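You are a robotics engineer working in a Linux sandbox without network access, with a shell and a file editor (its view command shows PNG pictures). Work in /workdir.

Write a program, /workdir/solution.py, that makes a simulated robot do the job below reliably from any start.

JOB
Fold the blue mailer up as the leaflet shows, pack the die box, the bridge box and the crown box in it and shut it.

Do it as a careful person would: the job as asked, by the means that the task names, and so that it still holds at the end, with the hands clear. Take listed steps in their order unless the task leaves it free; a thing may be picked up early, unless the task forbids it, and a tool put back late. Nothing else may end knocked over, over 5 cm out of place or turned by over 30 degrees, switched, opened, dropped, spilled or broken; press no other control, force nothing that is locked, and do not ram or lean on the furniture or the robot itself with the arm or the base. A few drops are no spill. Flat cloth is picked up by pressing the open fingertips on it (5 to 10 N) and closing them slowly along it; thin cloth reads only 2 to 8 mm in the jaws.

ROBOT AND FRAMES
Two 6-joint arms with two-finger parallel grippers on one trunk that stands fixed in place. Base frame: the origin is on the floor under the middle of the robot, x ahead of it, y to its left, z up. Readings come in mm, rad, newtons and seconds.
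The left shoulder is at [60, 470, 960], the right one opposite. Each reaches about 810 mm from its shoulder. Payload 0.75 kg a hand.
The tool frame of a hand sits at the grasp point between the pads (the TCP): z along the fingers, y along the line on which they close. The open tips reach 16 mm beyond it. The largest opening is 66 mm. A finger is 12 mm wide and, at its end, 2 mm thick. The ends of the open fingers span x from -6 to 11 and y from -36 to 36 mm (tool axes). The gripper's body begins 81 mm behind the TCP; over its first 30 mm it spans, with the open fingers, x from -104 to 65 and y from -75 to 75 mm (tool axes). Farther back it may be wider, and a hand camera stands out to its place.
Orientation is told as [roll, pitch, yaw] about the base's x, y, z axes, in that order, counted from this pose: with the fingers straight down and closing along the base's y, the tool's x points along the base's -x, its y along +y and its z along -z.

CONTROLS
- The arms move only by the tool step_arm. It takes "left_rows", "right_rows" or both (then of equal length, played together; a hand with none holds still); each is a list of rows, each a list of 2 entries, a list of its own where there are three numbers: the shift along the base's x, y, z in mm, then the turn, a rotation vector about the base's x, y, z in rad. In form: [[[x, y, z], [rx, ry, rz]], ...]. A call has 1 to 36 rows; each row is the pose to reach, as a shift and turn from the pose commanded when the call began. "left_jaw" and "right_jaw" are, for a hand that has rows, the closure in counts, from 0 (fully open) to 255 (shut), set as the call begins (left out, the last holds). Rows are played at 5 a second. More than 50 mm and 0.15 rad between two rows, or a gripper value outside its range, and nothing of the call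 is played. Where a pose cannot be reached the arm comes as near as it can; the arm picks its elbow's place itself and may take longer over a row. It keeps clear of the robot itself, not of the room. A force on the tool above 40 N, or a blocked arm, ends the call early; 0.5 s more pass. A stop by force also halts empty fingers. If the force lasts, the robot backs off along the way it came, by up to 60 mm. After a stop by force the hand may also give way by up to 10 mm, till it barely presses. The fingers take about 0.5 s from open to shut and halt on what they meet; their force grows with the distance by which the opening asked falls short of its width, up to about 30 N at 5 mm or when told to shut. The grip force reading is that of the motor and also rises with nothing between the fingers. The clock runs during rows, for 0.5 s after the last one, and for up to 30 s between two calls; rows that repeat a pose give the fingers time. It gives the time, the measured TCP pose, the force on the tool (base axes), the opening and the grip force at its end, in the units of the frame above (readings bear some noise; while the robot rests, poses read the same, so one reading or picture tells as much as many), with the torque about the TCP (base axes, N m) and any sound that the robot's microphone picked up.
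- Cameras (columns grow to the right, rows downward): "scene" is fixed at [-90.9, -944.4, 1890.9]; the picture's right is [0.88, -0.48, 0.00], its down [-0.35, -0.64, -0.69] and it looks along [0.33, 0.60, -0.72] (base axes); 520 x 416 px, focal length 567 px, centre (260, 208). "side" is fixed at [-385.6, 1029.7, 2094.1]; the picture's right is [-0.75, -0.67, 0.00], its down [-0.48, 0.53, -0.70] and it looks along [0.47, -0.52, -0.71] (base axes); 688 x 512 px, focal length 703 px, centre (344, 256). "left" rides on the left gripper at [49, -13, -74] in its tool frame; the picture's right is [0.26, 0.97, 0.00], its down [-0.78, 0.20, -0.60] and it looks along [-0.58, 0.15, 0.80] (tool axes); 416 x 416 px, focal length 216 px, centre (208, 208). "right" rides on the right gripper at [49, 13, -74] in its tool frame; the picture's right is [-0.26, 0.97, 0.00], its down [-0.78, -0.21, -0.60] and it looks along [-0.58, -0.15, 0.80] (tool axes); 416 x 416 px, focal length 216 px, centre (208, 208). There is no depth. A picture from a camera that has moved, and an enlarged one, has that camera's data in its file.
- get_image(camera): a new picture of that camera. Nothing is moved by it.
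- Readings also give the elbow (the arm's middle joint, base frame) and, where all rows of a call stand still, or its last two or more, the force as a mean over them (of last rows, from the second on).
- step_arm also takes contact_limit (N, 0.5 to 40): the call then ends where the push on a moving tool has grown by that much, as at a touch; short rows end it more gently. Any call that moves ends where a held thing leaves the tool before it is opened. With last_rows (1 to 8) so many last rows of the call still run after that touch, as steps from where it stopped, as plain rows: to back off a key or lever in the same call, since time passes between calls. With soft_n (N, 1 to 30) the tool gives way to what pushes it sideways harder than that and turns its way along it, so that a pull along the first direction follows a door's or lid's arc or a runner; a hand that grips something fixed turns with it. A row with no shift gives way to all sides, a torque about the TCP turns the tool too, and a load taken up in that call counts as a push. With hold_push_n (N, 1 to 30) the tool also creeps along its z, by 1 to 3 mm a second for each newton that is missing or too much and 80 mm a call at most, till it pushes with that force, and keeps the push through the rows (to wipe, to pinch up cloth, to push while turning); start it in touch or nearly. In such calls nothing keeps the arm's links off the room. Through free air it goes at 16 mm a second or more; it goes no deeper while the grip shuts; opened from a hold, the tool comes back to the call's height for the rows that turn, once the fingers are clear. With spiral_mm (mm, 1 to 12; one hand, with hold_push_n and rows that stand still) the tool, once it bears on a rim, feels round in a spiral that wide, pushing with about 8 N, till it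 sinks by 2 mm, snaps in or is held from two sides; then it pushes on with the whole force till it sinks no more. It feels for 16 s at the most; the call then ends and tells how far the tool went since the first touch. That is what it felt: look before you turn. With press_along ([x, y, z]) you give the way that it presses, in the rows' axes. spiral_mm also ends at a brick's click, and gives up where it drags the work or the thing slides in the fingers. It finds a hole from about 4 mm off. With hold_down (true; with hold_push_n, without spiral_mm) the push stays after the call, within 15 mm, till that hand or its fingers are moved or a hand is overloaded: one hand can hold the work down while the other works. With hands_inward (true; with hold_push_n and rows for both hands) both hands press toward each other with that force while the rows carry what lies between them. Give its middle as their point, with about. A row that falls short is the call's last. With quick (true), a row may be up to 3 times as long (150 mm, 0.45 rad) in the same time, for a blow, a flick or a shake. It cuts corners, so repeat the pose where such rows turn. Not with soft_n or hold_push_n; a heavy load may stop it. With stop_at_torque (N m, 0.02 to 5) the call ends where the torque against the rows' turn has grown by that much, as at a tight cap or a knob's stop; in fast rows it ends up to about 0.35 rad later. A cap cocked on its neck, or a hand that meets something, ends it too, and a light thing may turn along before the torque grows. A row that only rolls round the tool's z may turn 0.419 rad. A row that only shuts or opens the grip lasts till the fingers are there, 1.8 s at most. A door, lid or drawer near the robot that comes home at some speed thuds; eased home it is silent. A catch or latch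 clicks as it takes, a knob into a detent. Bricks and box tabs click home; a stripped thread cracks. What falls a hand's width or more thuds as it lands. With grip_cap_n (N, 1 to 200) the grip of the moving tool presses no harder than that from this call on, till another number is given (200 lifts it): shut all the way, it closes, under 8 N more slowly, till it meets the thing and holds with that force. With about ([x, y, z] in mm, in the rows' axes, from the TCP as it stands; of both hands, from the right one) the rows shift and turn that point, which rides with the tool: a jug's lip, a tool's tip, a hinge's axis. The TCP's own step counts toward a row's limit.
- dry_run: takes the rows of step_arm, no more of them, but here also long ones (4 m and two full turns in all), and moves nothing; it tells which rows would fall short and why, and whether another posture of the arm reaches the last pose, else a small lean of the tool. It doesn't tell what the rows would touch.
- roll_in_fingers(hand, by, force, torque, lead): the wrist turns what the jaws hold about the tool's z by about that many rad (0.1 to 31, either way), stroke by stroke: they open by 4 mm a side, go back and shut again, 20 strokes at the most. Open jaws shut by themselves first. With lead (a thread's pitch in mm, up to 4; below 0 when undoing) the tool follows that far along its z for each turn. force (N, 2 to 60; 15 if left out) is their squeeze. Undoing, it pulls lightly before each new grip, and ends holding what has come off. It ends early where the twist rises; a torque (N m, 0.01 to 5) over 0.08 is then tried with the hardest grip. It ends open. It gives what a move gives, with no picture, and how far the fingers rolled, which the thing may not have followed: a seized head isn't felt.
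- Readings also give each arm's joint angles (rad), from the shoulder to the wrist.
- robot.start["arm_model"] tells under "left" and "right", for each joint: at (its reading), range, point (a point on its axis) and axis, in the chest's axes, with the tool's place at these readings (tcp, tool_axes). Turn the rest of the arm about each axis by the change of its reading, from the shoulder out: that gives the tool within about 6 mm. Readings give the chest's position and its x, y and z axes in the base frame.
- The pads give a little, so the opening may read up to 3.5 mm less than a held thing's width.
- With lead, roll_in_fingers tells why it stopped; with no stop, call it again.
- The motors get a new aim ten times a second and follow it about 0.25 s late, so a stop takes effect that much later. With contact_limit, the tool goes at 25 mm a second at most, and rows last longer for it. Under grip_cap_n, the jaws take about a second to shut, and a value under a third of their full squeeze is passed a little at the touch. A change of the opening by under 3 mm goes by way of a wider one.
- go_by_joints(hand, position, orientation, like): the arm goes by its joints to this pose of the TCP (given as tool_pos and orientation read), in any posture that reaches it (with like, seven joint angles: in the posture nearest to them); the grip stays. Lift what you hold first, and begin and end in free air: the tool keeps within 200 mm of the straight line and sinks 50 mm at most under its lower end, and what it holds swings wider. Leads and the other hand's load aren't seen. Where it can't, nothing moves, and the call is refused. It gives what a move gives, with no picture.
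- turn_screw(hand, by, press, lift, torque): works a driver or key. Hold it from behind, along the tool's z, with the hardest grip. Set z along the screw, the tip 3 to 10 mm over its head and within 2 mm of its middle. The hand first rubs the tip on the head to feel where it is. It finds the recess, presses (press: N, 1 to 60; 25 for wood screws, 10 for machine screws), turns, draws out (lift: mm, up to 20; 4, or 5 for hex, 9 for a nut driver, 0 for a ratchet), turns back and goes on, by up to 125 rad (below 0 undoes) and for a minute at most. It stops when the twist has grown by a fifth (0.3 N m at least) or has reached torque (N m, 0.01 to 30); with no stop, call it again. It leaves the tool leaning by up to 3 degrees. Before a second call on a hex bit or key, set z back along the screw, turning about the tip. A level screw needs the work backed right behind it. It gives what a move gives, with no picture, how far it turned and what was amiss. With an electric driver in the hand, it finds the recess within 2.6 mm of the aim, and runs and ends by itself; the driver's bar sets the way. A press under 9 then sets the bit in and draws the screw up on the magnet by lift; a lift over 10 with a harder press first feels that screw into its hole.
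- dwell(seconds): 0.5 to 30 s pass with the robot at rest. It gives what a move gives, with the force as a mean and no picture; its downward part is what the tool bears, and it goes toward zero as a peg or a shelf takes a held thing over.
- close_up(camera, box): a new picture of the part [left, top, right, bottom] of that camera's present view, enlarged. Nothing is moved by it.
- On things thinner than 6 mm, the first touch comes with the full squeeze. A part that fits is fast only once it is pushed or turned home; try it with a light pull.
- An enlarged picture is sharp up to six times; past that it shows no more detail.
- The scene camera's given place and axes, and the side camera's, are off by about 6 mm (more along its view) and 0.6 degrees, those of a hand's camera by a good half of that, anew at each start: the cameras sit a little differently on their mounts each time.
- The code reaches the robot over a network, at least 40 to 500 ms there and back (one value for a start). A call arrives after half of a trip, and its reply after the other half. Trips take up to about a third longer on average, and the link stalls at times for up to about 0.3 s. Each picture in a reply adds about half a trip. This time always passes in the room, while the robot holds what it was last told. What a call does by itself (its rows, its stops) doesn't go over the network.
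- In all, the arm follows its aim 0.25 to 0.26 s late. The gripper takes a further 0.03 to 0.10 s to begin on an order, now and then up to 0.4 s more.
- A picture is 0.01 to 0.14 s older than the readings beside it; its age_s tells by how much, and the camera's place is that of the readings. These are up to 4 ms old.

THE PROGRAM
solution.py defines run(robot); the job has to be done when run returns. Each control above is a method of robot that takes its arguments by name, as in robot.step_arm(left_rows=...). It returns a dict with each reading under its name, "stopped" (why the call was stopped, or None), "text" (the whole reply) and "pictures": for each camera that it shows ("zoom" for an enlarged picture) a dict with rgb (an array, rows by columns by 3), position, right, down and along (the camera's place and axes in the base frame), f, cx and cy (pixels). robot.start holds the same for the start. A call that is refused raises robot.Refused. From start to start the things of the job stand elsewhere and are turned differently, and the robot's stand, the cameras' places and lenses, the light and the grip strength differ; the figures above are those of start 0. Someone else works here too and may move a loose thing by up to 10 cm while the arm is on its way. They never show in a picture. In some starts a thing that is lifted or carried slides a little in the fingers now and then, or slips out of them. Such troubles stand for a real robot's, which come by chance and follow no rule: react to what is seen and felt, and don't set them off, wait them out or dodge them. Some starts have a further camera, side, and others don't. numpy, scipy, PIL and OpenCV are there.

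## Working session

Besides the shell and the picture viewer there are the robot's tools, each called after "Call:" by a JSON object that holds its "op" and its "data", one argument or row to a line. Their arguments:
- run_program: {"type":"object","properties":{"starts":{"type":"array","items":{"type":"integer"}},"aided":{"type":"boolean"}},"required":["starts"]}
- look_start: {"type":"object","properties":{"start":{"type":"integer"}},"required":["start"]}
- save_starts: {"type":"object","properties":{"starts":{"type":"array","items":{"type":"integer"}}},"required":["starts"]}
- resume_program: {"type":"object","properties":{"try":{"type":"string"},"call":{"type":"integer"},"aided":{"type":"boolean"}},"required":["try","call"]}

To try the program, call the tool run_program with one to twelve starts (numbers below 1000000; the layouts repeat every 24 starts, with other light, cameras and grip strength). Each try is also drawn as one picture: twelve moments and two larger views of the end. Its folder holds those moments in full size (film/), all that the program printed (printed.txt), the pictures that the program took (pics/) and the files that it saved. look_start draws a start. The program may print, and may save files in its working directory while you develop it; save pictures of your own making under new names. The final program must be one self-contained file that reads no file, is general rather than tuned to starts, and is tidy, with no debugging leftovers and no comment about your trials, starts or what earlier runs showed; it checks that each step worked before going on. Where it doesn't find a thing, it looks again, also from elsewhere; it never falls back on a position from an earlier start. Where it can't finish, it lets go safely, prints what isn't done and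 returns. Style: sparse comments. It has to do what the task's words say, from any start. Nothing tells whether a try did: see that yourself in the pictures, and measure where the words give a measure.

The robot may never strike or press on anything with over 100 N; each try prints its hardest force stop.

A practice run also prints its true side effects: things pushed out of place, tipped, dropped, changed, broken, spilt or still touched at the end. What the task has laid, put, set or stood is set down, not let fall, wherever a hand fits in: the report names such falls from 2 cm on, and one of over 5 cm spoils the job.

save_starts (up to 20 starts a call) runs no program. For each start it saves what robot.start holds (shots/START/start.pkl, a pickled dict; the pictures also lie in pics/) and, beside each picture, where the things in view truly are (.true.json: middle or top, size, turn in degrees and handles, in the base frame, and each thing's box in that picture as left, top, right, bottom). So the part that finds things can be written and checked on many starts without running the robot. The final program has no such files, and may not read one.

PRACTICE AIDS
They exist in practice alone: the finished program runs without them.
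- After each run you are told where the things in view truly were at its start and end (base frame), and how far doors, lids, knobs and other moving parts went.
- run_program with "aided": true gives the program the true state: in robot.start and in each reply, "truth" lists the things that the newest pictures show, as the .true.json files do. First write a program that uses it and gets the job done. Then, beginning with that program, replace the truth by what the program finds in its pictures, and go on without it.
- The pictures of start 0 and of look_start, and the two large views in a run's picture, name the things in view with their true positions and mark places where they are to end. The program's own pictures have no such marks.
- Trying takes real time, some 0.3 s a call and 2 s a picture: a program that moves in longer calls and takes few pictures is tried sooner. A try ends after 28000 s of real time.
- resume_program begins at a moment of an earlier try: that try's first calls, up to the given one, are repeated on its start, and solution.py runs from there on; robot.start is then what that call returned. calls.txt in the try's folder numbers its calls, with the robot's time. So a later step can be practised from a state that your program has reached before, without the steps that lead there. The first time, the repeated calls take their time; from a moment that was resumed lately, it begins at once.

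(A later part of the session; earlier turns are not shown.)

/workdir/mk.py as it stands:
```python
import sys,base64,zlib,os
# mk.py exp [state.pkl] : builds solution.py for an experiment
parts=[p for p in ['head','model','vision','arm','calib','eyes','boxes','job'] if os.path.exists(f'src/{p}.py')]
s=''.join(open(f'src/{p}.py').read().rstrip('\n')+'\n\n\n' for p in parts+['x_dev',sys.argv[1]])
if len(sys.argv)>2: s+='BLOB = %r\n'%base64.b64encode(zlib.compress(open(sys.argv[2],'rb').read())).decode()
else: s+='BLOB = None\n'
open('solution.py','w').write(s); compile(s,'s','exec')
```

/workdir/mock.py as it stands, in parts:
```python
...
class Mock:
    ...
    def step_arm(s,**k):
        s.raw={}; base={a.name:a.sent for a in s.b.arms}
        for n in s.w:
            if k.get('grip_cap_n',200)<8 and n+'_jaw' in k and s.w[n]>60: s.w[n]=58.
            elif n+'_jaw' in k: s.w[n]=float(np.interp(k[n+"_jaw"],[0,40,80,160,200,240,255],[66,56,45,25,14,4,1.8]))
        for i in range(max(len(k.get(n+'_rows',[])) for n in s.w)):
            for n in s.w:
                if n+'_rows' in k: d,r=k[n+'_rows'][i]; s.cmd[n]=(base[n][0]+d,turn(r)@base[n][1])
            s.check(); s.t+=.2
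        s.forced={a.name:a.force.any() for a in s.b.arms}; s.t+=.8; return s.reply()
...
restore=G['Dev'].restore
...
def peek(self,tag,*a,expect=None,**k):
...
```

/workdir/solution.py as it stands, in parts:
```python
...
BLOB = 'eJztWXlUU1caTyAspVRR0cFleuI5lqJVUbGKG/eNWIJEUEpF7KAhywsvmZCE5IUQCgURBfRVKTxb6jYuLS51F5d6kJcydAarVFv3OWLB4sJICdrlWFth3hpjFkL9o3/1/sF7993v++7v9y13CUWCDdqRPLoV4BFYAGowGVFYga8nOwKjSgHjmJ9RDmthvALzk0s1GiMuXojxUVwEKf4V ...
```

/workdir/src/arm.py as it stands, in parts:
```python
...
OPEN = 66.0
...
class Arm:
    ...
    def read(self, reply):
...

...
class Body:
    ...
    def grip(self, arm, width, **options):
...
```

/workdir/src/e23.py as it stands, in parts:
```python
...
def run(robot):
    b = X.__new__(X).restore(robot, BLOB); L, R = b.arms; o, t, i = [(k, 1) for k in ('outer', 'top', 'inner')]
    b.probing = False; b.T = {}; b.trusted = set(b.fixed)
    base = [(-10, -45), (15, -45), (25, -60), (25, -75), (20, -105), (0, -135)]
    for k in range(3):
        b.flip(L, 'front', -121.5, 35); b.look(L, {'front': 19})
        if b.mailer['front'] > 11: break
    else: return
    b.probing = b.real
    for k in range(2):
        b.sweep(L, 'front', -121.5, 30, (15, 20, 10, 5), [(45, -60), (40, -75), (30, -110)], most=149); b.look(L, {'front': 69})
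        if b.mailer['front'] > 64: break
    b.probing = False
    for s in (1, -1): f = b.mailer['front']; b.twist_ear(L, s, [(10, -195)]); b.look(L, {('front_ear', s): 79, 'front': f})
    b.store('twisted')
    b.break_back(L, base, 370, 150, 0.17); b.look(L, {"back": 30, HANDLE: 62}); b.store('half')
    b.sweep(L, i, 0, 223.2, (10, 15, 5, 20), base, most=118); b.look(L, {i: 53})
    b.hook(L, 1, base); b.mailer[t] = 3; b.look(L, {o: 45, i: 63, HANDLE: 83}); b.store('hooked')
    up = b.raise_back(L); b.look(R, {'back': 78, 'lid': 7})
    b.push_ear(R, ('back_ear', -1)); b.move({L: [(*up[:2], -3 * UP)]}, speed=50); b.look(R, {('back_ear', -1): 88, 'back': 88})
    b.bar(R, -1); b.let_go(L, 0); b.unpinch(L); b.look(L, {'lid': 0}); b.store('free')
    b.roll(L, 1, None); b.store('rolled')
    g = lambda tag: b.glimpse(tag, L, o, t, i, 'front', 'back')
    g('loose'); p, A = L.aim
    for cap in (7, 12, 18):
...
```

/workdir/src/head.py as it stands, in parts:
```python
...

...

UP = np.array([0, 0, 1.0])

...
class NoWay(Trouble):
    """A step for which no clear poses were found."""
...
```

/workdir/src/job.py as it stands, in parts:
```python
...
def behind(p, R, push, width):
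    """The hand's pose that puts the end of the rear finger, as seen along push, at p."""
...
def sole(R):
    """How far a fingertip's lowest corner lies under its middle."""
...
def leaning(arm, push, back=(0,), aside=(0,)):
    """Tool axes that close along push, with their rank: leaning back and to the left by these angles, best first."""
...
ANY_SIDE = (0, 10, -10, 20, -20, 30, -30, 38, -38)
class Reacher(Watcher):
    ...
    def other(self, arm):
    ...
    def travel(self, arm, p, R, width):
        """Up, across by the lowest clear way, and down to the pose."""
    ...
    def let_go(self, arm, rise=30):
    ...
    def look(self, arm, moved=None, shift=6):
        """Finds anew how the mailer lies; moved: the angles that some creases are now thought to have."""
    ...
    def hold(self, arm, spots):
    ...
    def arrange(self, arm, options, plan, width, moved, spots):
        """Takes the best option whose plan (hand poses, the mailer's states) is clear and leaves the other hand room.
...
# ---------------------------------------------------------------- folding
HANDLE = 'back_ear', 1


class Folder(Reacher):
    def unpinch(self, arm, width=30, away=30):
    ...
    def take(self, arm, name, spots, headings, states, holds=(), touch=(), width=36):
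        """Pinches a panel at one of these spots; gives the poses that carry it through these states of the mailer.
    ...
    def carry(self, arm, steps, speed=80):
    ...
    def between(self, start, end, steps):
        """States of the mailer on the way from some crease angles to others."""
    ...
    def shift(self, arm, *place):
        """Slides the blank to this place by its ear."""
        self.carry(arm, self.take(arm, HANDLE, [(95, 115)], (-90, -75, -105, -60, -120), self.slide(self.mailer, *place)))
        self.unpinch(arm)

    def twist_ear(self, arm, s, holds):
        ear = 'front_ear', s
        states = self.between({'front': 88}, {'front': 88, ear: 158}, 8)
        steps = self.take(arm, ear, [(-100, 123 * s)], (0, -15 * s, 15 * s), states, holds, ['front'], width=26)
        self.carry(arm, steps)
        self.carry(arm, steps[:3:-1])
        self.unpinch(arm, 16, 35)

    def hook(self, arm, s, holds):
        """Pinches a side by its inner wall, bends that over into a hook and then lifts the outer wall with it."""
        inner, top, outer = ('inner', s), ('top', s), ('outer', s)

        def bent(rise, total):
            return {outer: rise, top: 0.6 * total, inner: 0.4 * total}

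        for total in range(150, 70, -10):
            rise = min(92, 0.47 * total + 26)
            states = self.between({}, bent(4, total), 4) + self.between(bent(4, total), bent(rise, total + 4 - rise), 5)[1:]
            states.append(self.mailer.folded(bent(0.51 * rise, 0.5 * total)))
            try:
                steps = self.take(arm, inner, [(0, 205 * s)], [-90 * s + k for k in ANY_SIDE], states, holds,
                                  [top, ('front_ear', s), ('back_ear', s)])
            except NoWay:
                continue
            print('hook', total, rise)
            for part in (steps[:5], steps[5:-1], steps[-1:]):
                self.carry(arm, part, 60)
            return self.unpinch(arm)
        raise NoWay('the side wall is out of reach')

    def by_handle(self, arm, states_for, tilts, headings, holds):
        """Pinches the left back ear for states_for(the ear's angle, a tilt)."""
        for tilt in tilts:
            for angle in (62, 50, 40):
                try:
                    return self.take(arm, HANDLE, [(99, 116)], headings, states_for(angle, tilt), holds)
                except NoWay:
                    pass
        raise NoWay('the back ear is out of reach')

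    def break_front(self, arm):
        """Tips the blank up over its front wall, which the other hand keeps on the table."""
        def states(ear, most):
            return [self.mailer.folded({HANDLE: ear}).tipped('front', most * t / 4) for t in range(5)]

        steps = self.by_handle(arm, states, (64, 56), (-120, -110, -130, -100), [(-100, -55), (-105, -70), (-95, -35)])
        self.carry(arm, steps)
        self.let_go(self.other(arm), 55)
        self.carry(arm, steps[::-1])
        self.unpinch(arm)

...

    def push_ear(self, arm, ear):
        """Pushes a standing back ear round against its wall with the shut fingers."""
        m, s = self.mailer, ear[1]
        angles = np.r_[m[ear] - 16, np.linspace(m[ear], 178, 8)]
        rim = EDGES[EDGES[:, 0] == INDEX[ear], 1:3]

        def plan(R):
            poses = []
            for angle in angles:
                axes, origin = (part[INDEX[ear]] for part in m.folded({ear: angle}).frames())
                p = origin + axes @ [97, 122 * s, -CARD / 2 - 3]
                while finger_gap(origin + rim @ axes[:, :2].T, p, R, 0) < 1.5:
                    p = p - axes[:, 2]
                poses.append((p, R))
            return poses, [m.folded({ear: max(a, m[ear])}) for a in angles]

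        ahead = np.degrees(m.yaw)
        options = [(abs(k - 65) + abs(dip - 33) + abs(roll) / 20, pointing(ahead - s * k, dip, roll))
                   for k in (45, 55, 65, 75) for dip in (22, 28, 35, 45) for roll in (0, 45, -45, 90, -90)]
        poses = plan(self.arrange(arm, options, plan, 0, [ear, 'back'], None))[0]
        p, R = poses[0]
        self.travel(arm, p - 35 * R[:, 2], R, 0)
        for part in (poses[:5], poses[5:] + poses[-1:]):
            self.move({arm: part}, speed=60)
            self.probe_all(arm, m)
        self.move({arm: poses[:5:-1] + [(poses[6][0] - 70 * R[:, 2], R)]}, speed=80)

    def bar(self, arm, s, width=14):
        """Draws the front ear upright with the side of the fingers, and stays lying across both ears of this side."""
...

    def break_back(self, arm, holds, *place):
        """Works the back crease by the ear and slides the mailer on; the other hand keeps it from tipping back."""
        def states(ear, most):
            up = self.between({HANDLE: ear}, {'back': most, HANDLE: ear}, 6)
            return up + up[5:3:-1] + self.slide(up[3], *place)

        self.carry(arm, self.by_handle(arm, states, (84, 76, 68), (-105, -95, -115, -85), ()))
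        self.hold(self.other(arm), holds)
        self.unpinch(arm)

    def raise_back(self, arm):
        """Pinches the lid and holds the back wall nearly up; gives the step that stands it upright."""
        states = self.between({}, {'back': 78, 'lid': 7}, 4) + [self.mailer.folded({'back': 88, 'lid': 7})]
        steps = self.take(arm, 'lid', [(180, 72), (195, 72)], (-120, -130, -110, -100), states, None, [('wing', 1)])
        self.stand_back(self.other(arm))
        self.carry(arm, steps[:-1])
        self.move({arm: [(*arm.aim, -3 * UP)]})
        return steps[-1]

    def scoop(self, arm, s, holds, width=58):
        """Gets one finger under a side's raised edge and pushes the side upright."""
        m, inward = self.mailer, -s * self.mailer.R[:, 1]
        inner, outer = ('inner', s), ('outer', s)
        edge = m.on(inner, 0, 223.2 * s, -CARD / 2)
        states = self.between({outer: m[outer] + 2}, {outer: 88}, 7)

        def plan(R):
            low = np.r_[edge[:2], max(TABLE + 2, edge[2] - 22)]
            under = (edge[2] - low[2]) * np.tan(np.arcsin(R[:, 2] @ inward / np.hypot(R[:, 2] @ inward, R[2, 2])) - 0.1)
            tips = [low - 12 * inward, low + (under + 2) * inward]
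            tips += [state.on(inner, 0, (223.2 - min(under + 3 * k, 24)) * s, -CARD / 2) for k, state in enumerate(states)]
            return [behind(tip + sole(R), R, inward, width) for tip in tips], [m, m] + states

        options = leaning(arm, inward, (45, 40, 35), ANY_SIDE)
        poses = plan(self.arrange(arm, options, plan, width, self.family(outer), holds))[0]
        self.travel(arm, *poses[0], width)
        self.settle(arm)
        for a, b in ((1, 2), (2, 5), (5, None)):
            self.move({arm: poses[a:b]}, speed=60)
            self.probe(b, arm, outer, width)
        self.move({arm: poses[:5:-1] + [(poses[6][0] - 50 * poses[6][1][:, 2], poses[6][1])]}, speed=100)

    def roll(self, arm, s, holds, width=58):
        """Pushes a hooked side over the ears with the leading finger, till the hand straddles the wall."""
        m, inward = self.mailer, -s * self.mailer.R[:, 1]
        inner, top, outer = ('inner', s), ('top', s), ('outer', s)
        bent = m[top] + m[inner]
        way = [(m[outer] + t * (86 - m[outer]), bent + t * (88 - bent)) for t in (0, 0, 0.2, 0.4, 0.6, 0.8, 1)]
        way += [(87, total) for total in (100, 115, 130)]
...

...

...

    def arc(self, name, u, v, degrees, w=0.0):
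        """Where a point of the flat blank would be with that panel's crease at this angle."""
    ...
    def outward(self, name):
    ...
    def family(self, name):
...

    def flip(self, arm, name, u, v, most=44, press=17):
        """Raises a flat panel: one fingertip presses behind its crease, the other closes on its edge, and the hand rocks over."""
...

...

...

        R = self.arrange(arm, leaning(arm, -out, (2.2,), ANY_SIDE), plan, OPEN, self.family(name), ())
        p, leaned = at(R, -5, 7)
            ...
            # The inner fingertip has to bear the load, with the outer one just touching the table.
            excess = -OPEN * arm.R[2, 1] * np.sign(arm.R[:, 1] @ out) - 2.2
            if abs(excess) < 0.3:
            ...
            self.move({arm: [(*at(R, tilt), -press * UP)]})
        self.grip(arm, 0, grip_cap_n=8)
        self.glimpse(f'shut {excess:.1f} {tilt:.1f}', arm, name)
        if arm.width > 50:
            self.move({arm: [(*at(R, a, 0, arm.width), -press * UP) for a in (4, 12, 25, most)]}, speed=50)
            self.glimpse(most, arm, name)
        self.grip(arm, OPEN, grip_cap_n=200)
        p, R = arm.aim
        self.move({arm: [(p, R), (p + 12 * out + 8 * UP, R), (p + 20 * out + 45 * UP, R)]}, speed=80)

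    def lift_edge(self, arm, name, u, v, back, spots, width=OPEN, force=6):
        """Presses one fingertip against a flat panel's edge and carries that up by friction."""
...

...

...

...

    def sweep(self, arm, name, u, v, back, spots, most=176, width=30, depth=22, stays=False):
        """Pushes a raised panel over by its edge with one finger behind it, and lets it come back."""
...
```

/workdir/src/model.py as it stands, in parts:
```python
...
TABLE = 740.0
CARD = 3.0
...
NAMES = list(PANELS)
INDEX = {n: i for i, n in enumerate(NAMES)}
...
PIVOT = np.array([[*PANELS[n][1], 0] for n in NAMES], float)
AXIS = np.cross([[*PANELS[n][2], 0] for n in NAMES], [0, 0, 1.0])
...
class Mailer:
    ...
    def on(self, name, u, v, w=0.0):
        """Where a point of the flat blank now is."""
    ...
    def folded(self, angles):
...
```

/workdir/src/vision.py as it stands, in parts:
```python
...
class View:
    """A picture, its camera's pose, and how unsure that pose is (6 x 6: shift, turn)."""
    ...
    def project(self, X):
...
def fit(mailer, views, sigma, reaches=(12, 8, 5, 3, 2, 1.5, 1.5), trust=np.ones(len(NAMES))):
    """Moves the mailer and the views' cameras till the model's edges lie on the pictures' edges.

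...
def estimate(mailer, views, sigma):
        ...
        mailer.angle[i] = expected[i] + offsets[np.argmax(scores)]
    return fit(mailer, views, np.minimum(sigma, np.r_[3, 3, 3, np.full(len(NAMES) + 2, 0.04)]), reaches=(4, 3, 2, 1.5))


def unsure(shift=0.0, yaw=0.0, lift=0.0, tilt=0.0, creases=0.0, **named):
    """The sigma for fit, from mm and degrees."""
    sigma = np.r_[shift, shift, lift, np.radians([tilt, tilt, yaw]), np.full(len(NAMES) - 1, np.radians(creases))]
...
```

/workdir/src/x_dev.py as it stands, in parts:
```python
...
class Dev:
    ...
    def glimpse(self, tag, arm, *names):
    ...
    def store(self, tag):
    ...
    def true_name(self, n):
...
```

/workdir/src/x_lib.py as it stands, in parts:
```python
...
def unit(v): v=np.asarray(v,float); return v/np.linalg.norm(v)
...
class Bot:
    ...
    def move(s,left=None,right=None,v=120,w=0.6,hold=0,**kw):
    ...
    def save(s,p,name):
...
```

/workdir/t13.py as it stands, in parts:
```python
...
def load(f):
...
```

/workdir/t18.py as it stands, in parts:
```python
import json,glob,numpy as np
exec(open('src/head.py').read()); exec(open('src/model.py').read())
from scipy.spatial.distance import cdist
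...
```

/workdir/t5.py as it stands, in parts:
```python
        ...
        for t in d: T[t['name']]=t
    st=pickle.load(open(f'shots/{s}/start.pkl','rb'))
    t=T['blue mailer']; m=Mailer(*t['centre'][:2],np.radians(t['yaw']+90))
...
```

View /workdir/o.png

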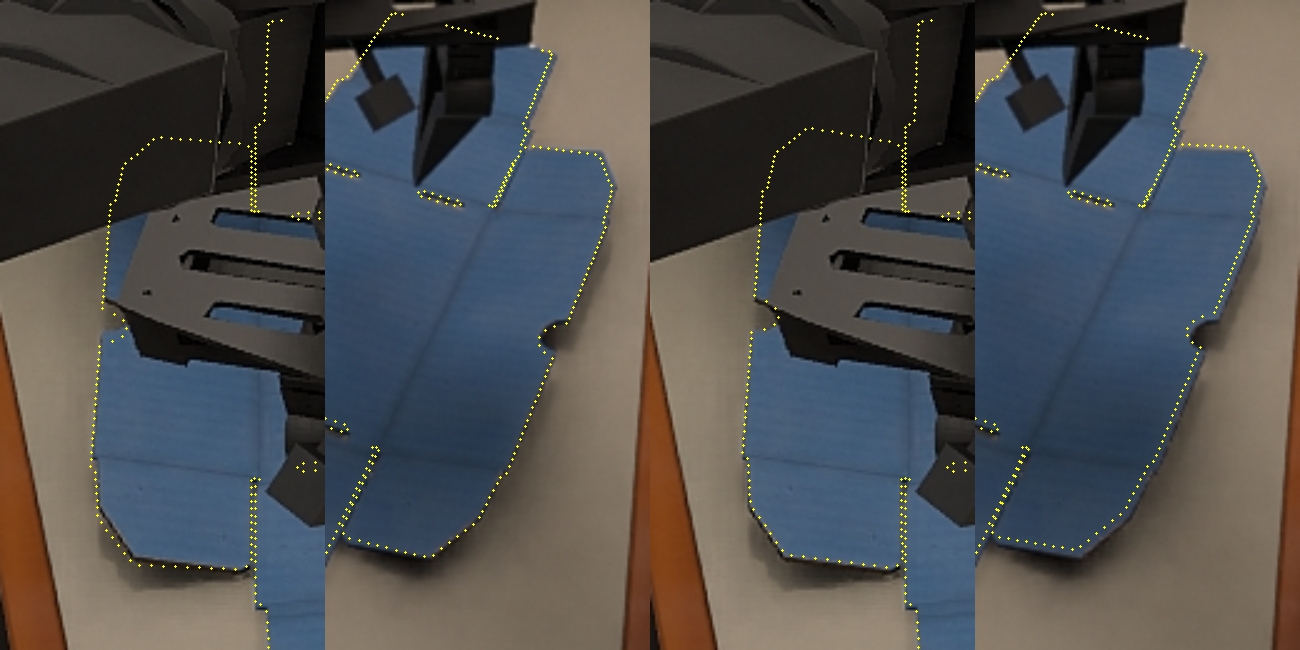

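```bash
cd /workdir && python - <<'E'
s=open('src/job.py').read()
a=s.index("    def lift_edge(self")
s=s[:a]+'''    def sweep(self, arm, name, u, v, spots, most, width=30):
        """Pushes a raised panel over by its edge with one finger behind it, and lets it come back."""
        out = self.outward(name)
        hinge = self.mailer.on(name, *np.where(AXIS[INDEX[name]][:2], (u, v), PIVOT[INDEX[name]][:2]))
        start = np.clip(22, self.mailer[name] - 10, self.mailer[name])
        gap = self.arc(name, u, v, start)[2] - TABLE - 3

        def at(R, angle, away=0.0, up=0.0):
            along = unit(R[:, 2] - np.cross(UP, out) * (R[:, 2] @ np.cross(UP, out)))
            inward = unit(hinge - self.arc(name, u, v, angle))
            depth = min(22, gap / abs(along[2]) + max(0, angle - 45) / 2)
            p = self.arc(name, u, v, angle, -CARD / 2) + depth * (along if along @ out > inward @ out else inward)
            return behind(p + sole(R) + away * out + up * UP, R, -out, width)

        def plan(R):
            angles = np.linspace(start, most, 5)
            return [at(R, a, 9 * (a == start)) for a in angles], [self.mailer.folded({name: a}) for a in angles]

        leans = (25, 30, 20, 15, 10) if start < 22 else (15, 20, 10, 25, 5)
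        R = self.arrange(arm, leaning(arm, -out, leans, ANY_SIDE), plan, width, self.family(name), spots)
        self.travel(arm, *at(R, start, 9), width)
        way = [at(R, start, 2)] + [at(R, a) for a in np.r_[np.arange(start + 8, most, 12), most, most]]
        way += [at(R, a) for a in np.linspace(most, 0.45 * most, 6)] + [at(R, 0.42 * most, 5, 35)]
        self.move({arm: way}, speed=70)
'''
a=s.index("    def break_front(self"); b=s.index("    def push_ear(self")
s=s[:a]+s[b:]
a=s.index("    def scoop(self"); b=s.index("    def roll(self")
s=s[:a]+s[b:]
s=s.replace("most=44, press=17","most=52, press=17").replace("(2.2,), ANY_SIDE","(2.4,), ANY_SIDE").replace("@ out) - 2.2","@ out) - 2.5").replace("grip_cap_n=8)","grip_cap_n=9)")
s=s.replace("[(*at(R, a, 0, arm.width), -press * UP) for a in (4, 12, 25, most)]","[(*at(R, a, 0, arm.width), (3 * (a == most) - press) * UP) for a in (4, 12, 30, most)]")
open('src/job.py','w').write(s)
s=open('src/vision.py').read()
s=s.replace("""    return fit(mailer, views, np.minimum(sigma, np.r_[3, 3, 3, np.full(len(NAMES) + 2, 0.04)]), reaches=(4, 3, 2, 1.5))
""","""    fit(mailer, views, np.minimum(sigma, np.r_[3, 3, 3, np.full(len(NAMES) + 2, 0.04)]), reaches=(4, 3, 2, 1.5))
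    # Pictures tell angles only to some degrees, so small departures from what was expected count for little.
    change = mailer.angle - expected
    mailer.angle = expected + change * np.clip(np.abs(change) / 0.2, 0.2, 1)
""")
open('src/vision.py','w').write(s)
s=open('src/e23.py').read()
a=s.index("    for k in range(3)"); b=s.index("    b.sweep(L, i")
s=s[:a]+s[b:].replace("b.sweep(L, i, 0, 223.2, (10, 15, 5, 20), base, most=118)","b.sweep(L, i, 0, 223.2, base, 118)")
open('src/e24.py','w').write(s)
E
cp src/job.py job_before_flip_cleanup.py; python mk.py e24 runs/063_start22/state_half.pkl && python mock.py 2>&1 | cut -c1-160 | grep -v "look t\|excess\|near ('inner" | head -12
```

```text
     left z[-0.0, -0.42, -0.91]>[-0.0, -0.42, -0.91] x[-1.  0.  0.] other at[   0.  -135.     3.6] z[0.3, 0.3, -0.91] gap 40
       Counter({'the joints': 17, 'the table': 1})
     left z[0.0, -0.59, -0.81]>[0.0, 0.45, -0.89] x[-1. -0.  0.] other at[   0.  -135.     8.2] z[0.27, 0.58, -0.77] gap 40
hook 140 91.8
       Counter({'the table': 11, 'the joints': 5})
Traceback (most recent call last):
  File "/workdir/mock.py", line 80, in <module>
    G['run'](robot)
    ~~~~~~~~^^^^^^^
  File "solution.py", line 1518, in run
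    up = b.raise_back(L); b.look(R, {'back': 78, 'lid': 7})
  File "solution.py", line 1277, in raise_back
```

Call:
{"op": "resume_program", "data": {
  "try": "063_start22",
  "call": 182,
  "aided": true
}}

```text
start 22: the program crashed; ended at 420 s after 20 calls; force stops 1, the hardest at 40 N; side effects: case mailer right side is still touched; case mailer right roll is still touched; picture: runs/064_start22/film.png
truly, at the start (base frame, mm): blue mailer middle [374.0, 163.0, 741.0], turned -80.0 degrees; die box middle [587.0, -188.0, 755.0], turned -87.0 degrees; blue mailer inside top [378.0, 164.0, 743.0], turned -80.0 degrees; bridge box middle [502.0, -183.0, 754.0], turned -94.0 degrees; crown box middle [422.0, -178.0, 754.0], turned -100.0 degrees; blue mailer front wall middle [286.0, 148.0, 741.0], turned to 0.0 degrees (shut 90.0, open 0.0); blue mailer right front ear middle [306.0, 40.0, 741.0], turned to -0.0 degrees (shut 90.0, open 0.0); blue mailer right outer wall middle [395.0, 44.0, 741.0], turned to -0.0 degrees (shut 90.0, open 0.0); blue mailer right wall top middle [401.0, 9.0, 741.0], turned to 0.0 degrees (shut 90.0, open 0.0); blue mailer back wall middle [461.0, 179.0, 741.0], turned to 0.0 degrees (shut 90.0, open 0.0); blue mailer left front ear middle [268.0, 256.0, 741.0], turned to -0.0 degrees (shut 90.0, open 0.0); blue mailer right back ear middle [479.0, 70.0, 741.0], turned to 0.0 degrees (shut 90.0, open 0.0); blue mailer left outer wall middle [353.0, 282.0, 741.0], turned to -0.0 degrees (shut 90.0, open 0.0); blue mailer right inner wall middle [407.0, -26.0, 741.0], turned to 0.0 degrees (shut 90.0, open 0.0); blue mailer left wall top middle [346.0, 318.0, 741.0], turned to 0.0 degrees (shut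 90.0, open 0.0); blue mailer left back ear middle [441.0, 287.0, 741.0], turned to 0.0 degrees (shut 90.0, open 0.0)
truly, at the end (base frame, mm): blue mailer middle [395.0, 172.0, 742.0], turned -105.0 degrees; die box middle [587.0, -188.0, 755.0], turned -87.0 degrees; blue mailer inside top [399.0, 171.0, 743.0], turned -105.0 degrees; bridge box middle [502.0, -183.0, 754.0], turned -94.0 degrees; crown box middle [422.0, -178.0, 754.0], turned -100.0 degrees; blue mailer right wall top middle [354.0, 21.0, 741.0], turned to 0.8 degrees (shut 90.0, open 0.0); blue mailer right outer wall middle [364.0, 55.0, 741.0], turned to -0.1 degrees (shut 90.0, open 0.0); blue mailer right inner wall middle [345.0, -13.0, 742.0], turned to 0.2 degrees (shut 90.0, open 0.0); blue mailer right back ear middle [451.0, 43.0, 742.0], turned to 0.4 degrees (shut 90.0, open 0.0); blue mailer right front ear middle [293.0, 86.0, 766.0], turned to 0.2 degrees (shut 90.0, open 0.0); blue mailer right lid wing middle [539.0, 29.0, 742.0], turned to 0.3 degrees (shut 90.0, open 0.0); blue mailer front wall middle [321.0, 192.0, 767.0], turned to 51.4 degrees (shut 90.0, open 0.0); blue mailer back wall middle [481.0, 149.0, 741.0], turned to 0.0 degrees (shut 90.0, open 0.0); blue mailer left front ear middle [350.0, 298.0, 766.0], turned to 0.1 degrees (shut 90.0, open 0.0); blue mailer lid middle [566.0, 126.0, 741.0], turned to 0.0 degrees (shut 90.0, open 0.0); blue mailer left outer wall middle [427.0, 289.0, 742.0], turned to 0.0 degrees (shut 90.0, open 0.0)
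truly, parts that move: blue mailer front wall turns from 90 (shut) to 0 (open) degrees: 0 at the start, 0 to 100.8 on the way, 51.4 at the end; blue mailer right front ear turns from 90 (shut) to 0 (open) degrees: -0 at the start, -0 to 0.3 on the way, 0.2 at the end; blue mailer right outer wall turns from 90 (shut) to 0 (open) degrees: -0 at the start, -0.1 to 0.6 on the way, -0.1 at the end; blue mailer right wall top turns from 90 (shut) to 0 (open) degrees: 0 at the start, -0.2 to 0.8 on the way, 0.8 at the end; blue mailer back wall turns from 90 (shut) to 0 (open) degrees: 0 at the start, -0.3 to 0.1 on the way, 0 at the end; blue mailer left front ear turns from 90 (shut) to 0 (open) degrees: -0 at the start, -0 to 0.1 on the way, 0.1 at the end; blue mailer right back ear turns from 90 (shut) to 0 (open) degrees: 0 at the start, 0 to 0.5 on the way, 0.4 at the end; blue mailer left outer wall turns from 90 (shut) to 0 (open) degrees: -0 at the start, -0 to 0.5 on the way, 0 at the end
     left z[-0.0, -0.42, -0.91]>[-0.0, -0.42, -0.91] x[-1.  0.  0.] other at[   0.  -135.     3.6] z[0.3, 0.3, -0.91] gap 40
  saw z11 #194 t405 [375.3 154. ] 7.1 e[-19.7 -18.   -0.5] 22.1 0.03 fr=71(51) ba=25(0) lfe=74(0) li=55? rfe=79(0)
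  saw z12 #194 t405 [377.9 175.4] -10.4 e[-17.1   3.4  -0.5] 4.6 0.08 fr=73(51) ba=25(0) lfe=73(0) li=15? rfe=79(0)
  saw z13 #198 t411 [375.6 147.7] 10.5 e[-19.4 -24.3  -0.5] 25.5 0.03 fr=71(51) ba=25(0) lfe=73(0) li=55? rfe=79(0)
  saw z14 #198 t411 [383.2 175. ] -11.4 e[-11.8   3.   -0.5] 3.6 0.11 fr=72(51) ba=26(0) lfe=73(0) li=15? rfe=79(0)
  saw z15 #202 t418 [377.5 158.5] 7.6 e[-17.5 -13.5  -0.5] 22.6 0.03 fr=72(51) ba=27(0) lfe=73(0) li=53? rfe=79(0)
  saw z16 #202 t418 [377.7 175.6] -10.3 e[-17.3   3.6  -0.5] 4.7 0.07 fr=73(51) ba=26(0) lfe=73(0) li=15? rfe=79(0)
Traceback (most recent call last):
  File "solution.py", line 1516, in run
    b.sweep(L, i, 0, 223.2, base, 118); b.look(L, {i: 53})
                                        ~~~~~~^^^^^^^^^^^^
  File "solution.py", line 1045, in look
    raise Trouble('the mailer was lost from sight')
<run_path>.Trouble: the mailer was lost from sight
```

```bash
cd /workdir && cat > t21.py <<'E'
import pickle,numpy as np,cv2
from PIL import Image
exec(open('src/head.py').read()); exec(open('src/model.py').read()); exec(open('src/vision.py').read())
xs,ys=np.arange(860,180,-3.),np.arange(760,-420,-3.)
grid=np.stack(np.broadcast_arrays(xs[:,None],ys,745.),-1)
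T=[]
for s in range(24):
    P=pickle.load(open(f'shots/{s}/start.pkl','rb'))['pictures']; v=View(P['scene'])
    px,c=v.project(grid); im=cv2.remap(v.rgb,px[...,0].astype('f')-.5,px[...,1].astype('f')-.5,cv2.INTER_LINEAR)
    for y in (0,200,400): cv2.line(im,(int((760-y)/3),0),(int((760-y)/3),230),(255,255,0),1)
    cv2.line(im,(0,int((860-400)/3)),(400,int((860-400)/3)),(255,255,0),1)
    cv2.putText(im,str(s)+('s' if 'side' in P else ''),(3,18),0,.7,(255,0,0),2); T.append(im)
Image.fromarray(np.vstack([np.hstack(T[i:i+4]) for i in range(0,24,4)])).save('o.png')
E
python t21.py
```

```text
(no output)
```

View /workdir/o.png

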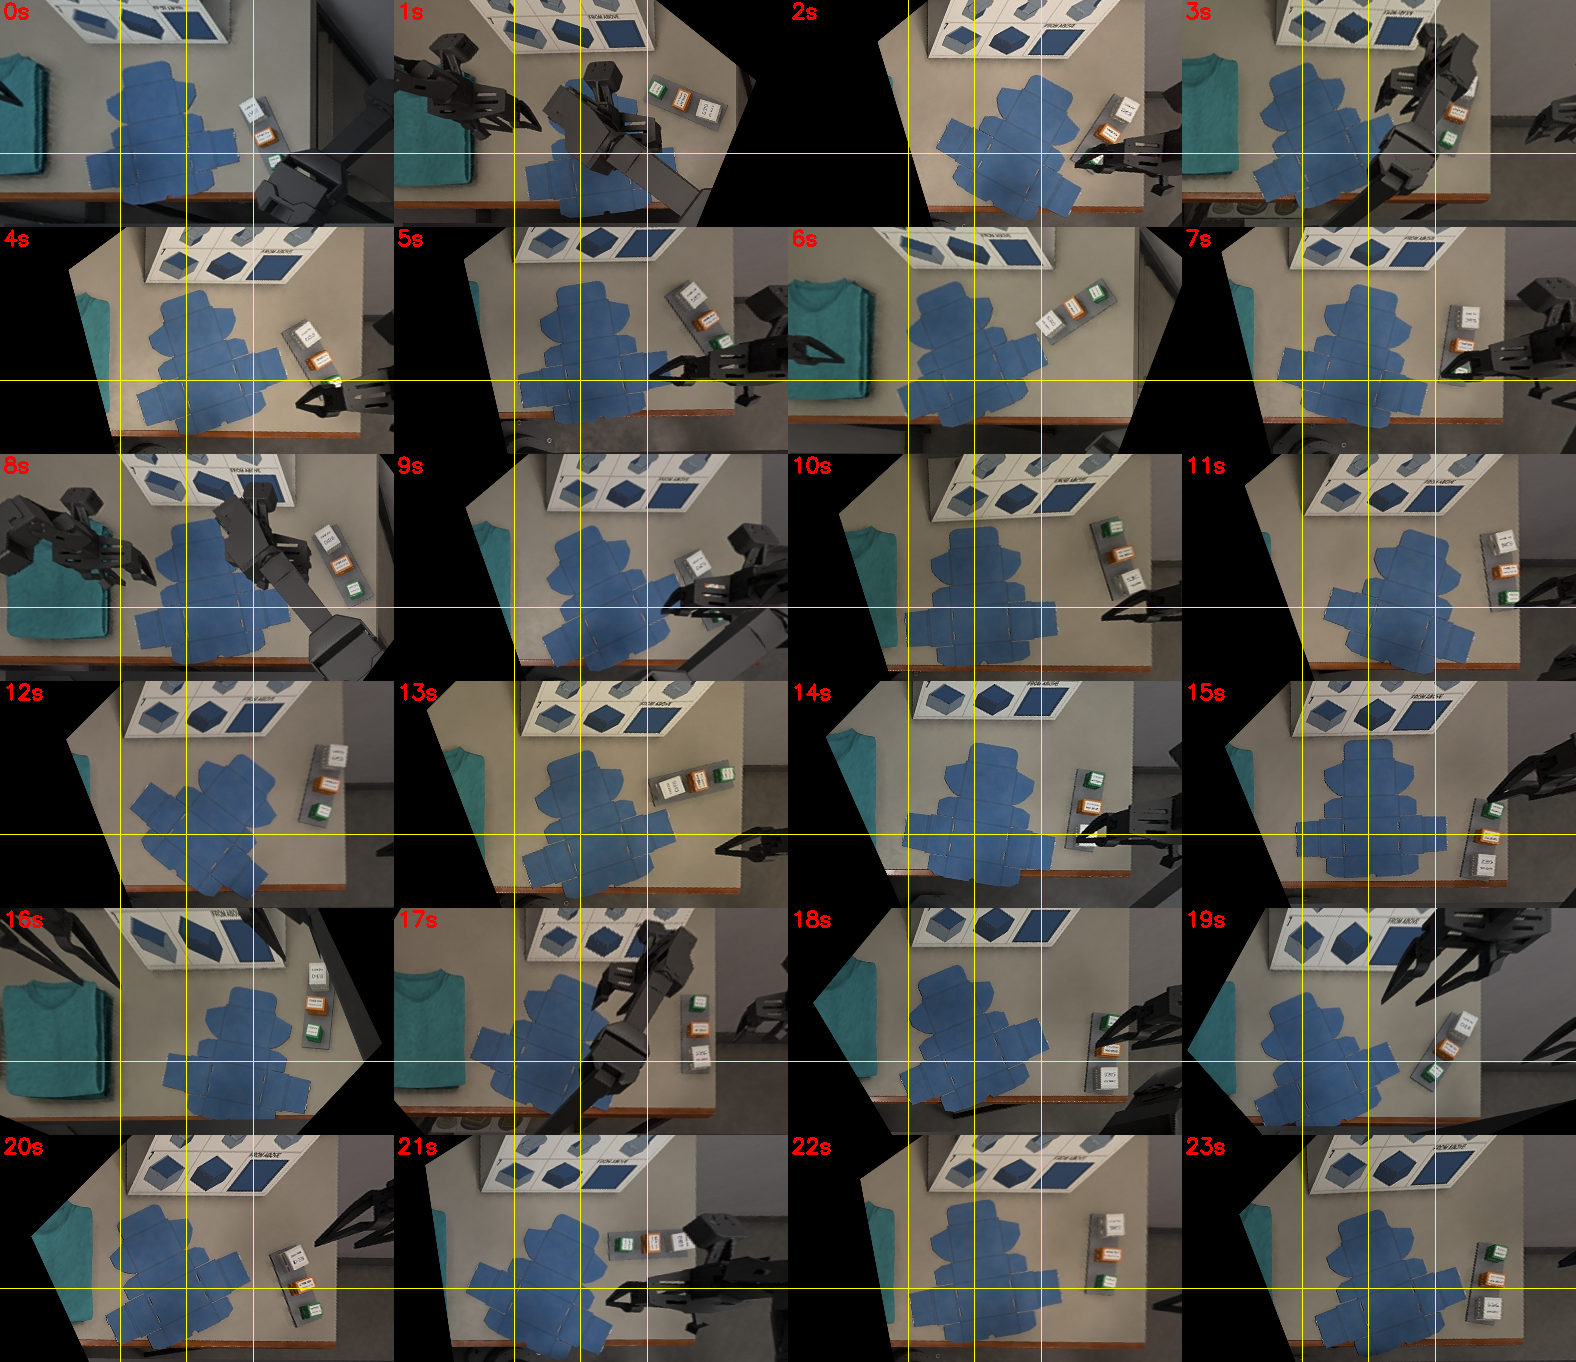

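```bash
cd /workdir
python - <<'E'
s=open('src/job.py').read()
a=s.index("    def break_back(self"); b=s.index("    def raise_back(self")
s=s[:a]+'''    def break_back(self, arm):
        """Works the back crease by the ear; then the other hand keeps the mailer from tipping back."""
        for most, ear in itertools.product((88, 80, 72), (62, 75, 50)):
            up = self.between({HANDLE: ear}, {'back': most, HANDLE: ear}, 6)
            try:
                self.carry(arm, self.take(arm, HANDLE, [(99, 116)], (-105, -95, -115, -85, -125), up + up[5:2:-1], ()))
            except NoWay:
                continue
            print('break', most, ear)
            self.hold(self.other(arm), BASE)
            self.unpinch(arm)
            return {'back': 0.53 * most - 13, HANDLE: ear}
        raise NoWay('the back ear is out of reach')

'''+s[b:]
a=s.index("    def by_handle(self"); b=s.index("    def push_ear(self")
s=s[:a]+s[b:]
s=s.replace("HANDLE = 'back_ear', 1\n","HANDLE = 'back_ear', 1\nBASE = [(-10, -45), (15, -45), (25, -60), (25, -75), (20, -105), (0, -135), (0, -195)]\n")
s=s.replace("[(180, 72), (195, 72)]","[(180, 72), (195, 72), (212, 72)]")
s=s.replace("""        self.carry(arm, steps[:3:-1])
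        self.unpinch(arm, 16, 35)
""","""        self.carry(arm, steps[:3:-1])
        self.unpinch(arm, 16, 35)
        return {ear: 79, 'front': leaned}
""").replace("""        ear = 'front_ear', s
""","""        ear, leaned = ('front_ear', s), self.mailer['front']
""").replace("def twist_ear(self, arm, s, holds):","def twist_ear(self, arm, s):").replace("states, holds, ['front'], width=26)","states, [(10, -195)], ['front'], width=26)")
s=s.replace("            return self.unpinch(arm)\n        raise NoWay('the side","            self.unpinch(arm)\n            self.mailer[top] = 3\n            return {outer: 0.49 * rise, inner: 0.45 * total, ('back_ear', s): 83}\n        raise NoWay('the side")
s=s.replace("""        self.glimpse(f'shut {excess:.1f} {tilt:.1f}', arm, name)
""","").replace("""            self.glimpse(most, arm, name)
        self.grip(arm, OPEN, grip_cap_n=200)
""","""        rest = 0.9 * most - 22 if arm.width > 50 else self.mailer[name]
        self.glimpse(f'flip {excess:.1f}', arm, name)
        self.grip(arm, OPEN, grip_cap_n=200)
""").replace("(p + 20 * out + 45 * UP, R)]}, speed=80)\n","(p + 20 * out + 45 * UP, R)]}, speed=80)\n        return {name: rest}\n")
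s=s.replace("        self.move({arm: way}, speed=70)\n","        self.move({arm: way}, speed=70)\n        return {name: 0.47 * most}\n")
s+='''

# ---------------------------------------------------------------- the job
LEFT_INNER, LEFT_OUTER = ('inner', 1), ('outer', 1)


class Job(Folder):
    def astray(self, shift, twist):
        x, y, yaw = self.station
        return np.linalg.norm(self.mailer.p[:2] - [x, y]) > shift or abs(self.mailer.yaw - yaw) > np.radians(twist)

    def next_fold(self):
        """The step that the mailer needs next, as a name, an action and its arguments."""
        m, arm = self.mailer, self.left
        if m['back'] < 15:
            if m[HANDLE] < 11:
                return 'raise the left back ear', self.flip, arm, HANDLE, 84, 137.3
            if m[HANDLE] < 48:
                return 'fold the left back ear', self.sweep, arm, HANDLE, 84, 137.3, [(0, -20), (0, -60), (0, -110), (0, -195)], 135
            if self.astray(22, 7):
                return 'bring the blank into place', self.shift, arm, *self.station
            if m[LEFT_INNER] < 11:
                return 'raise the left inner wall', self.flip, arm, LEFT_INNER, 0, 223.2
            if m['front'] < 11:
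                return 'raise the front wall', self.flip, arm, 'front', -121.5, 35
            if m['front'] < 61 and max(m['front_ear', s] for s in (1, -1)) < 20:
                return 'fold the front wall', self.sweep, arm, 'front', -121.5, 30, [(45, -60), (40, -75), (30, -110), (20, -135)], 149
            for s in (1, -1):
                if m['front_ear', s] < 66:
                    return 'fold the front ears', self.twist_ear, arm, s
            return 'fold the back wall', self.break_back, arm
        if m[LEFT_INNER] < 40:
            return 'fold the left inner wall', self.sweep, arm, LEFT_INNER, 0, 223.2, BASE, 118
        if m[LEFT_OUTER] < 33:
            return 'fold the left outer wall', self.hook, arm, 1, BASE
'''
open('src/job.py','w').write(s)
E
cat > src/e25.py <<'E'
class X(Dev, Job): pass
def run(robot):
    b = X.__new__(X).restore(robot, BLOB); L, R = b.arms; o, t, i = [(k, 1) for k in ('outer', 'top', 'inner')]
    b.probing = False; b.T = {}; b.trusted = set(b.fixed); b.station = 385, 150, np.radians(10)
    if not b.real: b.station = eval(__import__('os').environ.get('ST', '385,150,.175'))
    for k in range(18):
        step = b.next_fold()
        if not step: break
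        print(step[0]); b.look(L, step[1](*step[2:]))
    else: return
    b.store('hooked')
    up = b.raise_back(L); b.look(R, {'back': 78, 'lid': 7})
    b.push_ear(R, ('back_ear', -1)); b.move({L: [(*up[:2], -3 * UP)]}, speed=50); b.look(R, {('back_ear', -1): 88, 'back': 88})
    b.bar(R, -1); b.let_go(L, 0); b.unpinch(L); b.look(L, {'lid': 0}); b.store('free')
    b.roll(L, 1, None); b.store('rolled')
    g = lambda tag: b.glimpse(tag, L, o, t, i, 'front', 'back')
    g('loose'); p, A = L.aim
    for cap in (7, 12, 18):
        b.grip(L, 0, grip_cap_n=cap); g(f'cap{cap}')
        for f in (8, 15, 22):
            b.move({L: [(p - 2 * UP, A, -f * UP)]}, speed=20, rest=2); g(f)
            if b.now.get(b.true_name(t), {}).get('now', 0) > 84: break
        else:
            b.move({L: [(L.p, A)]}, speed=20); p = L.p; continue
        break
    b.move({L: [(L.p, A)]}, speed=20); b.store('pressed')
    b.grip(L, 20, grip_cap_n=200); g('open20'); b.grip(L, 36); g('open36'); b.peek('open', keep=True)
E
sed -i "s/if k.get('grip_cap_n',200)<8 and/if k.get('grip_cap_n',200)==9 and/" mock.py
python mk.py e25 runs/017_start22/state_cal.pkl && for st in 385,150,.175 400,175,.175; do (ST=$st python mock.py 2>&1 | cut -c1-130 | grep -v "look t\|excess\|near ('inner\|    left z\|    right z\|^raise\|^fold" | tail -12 > /tmp/m$st) & done; wait; tail -n 20 /tmp/m385* /tmp/m400*
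```

```text
==> /tmp/m385,150,.175 <==
    ~~~~~~~~^^^^^^^
  File "solution.py", line 1554, in run
    print(step[0]); b.look(L, step[1](*step[2:]))
                              ~~~~~~~^^^^^^^^^^^
  File "solution.py", line 1331, in flip
    R = self.arrange(arm, leaning(arm, -out, (2.4,), ANY_SIDE), plan, OPEN, self.family(name), ())
  File "solution.py", line 1476, in arrange
    try: return super().arrange(*a)
                ~~~~~~~~~~~~~~~^^^^
  File "solution.py", line 1110, in arrange
    raise NoWay(f'the hands cannot get at the {moved[0]}')
sol.NoWay: the hands cannot get at the front

==> /tmp/m400,175,.175 <==
  File "solution.py", line 1558, in run
    b.push_ear(R, ('back_ear', -1)); b.move({L: [(*up[:2], -3 * UP)]}, speed=50); b.look(R, {('back_ear', -1): 88, 'back': 88})
    ~~~~~~~~~~^^^^^^^^^^^^^^^^^^^^^
  File "solution.py", line 1223, in push_ear
    poses = plan(self.arrange(arm, options, plan, 0, [ear, 'back'], None))[0]
                 ~~~~~~~~~~~~^^^^^^^^^^^^^^^^^^^^^^^^^^^^^^^^^^^^^^^^^^^^
  File "solution.py", line 1476, in arrange
    try: return super().arrange(*a)
                ~~~~~~~~~~~~~~~^^^^
  File "solution.py", line 1110, in arrange
    raise NoWay(f'the hands cannot get at the {moved[0]}')
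sol.NoWay: the hands cannot get at the ('back_ear', -1)
```

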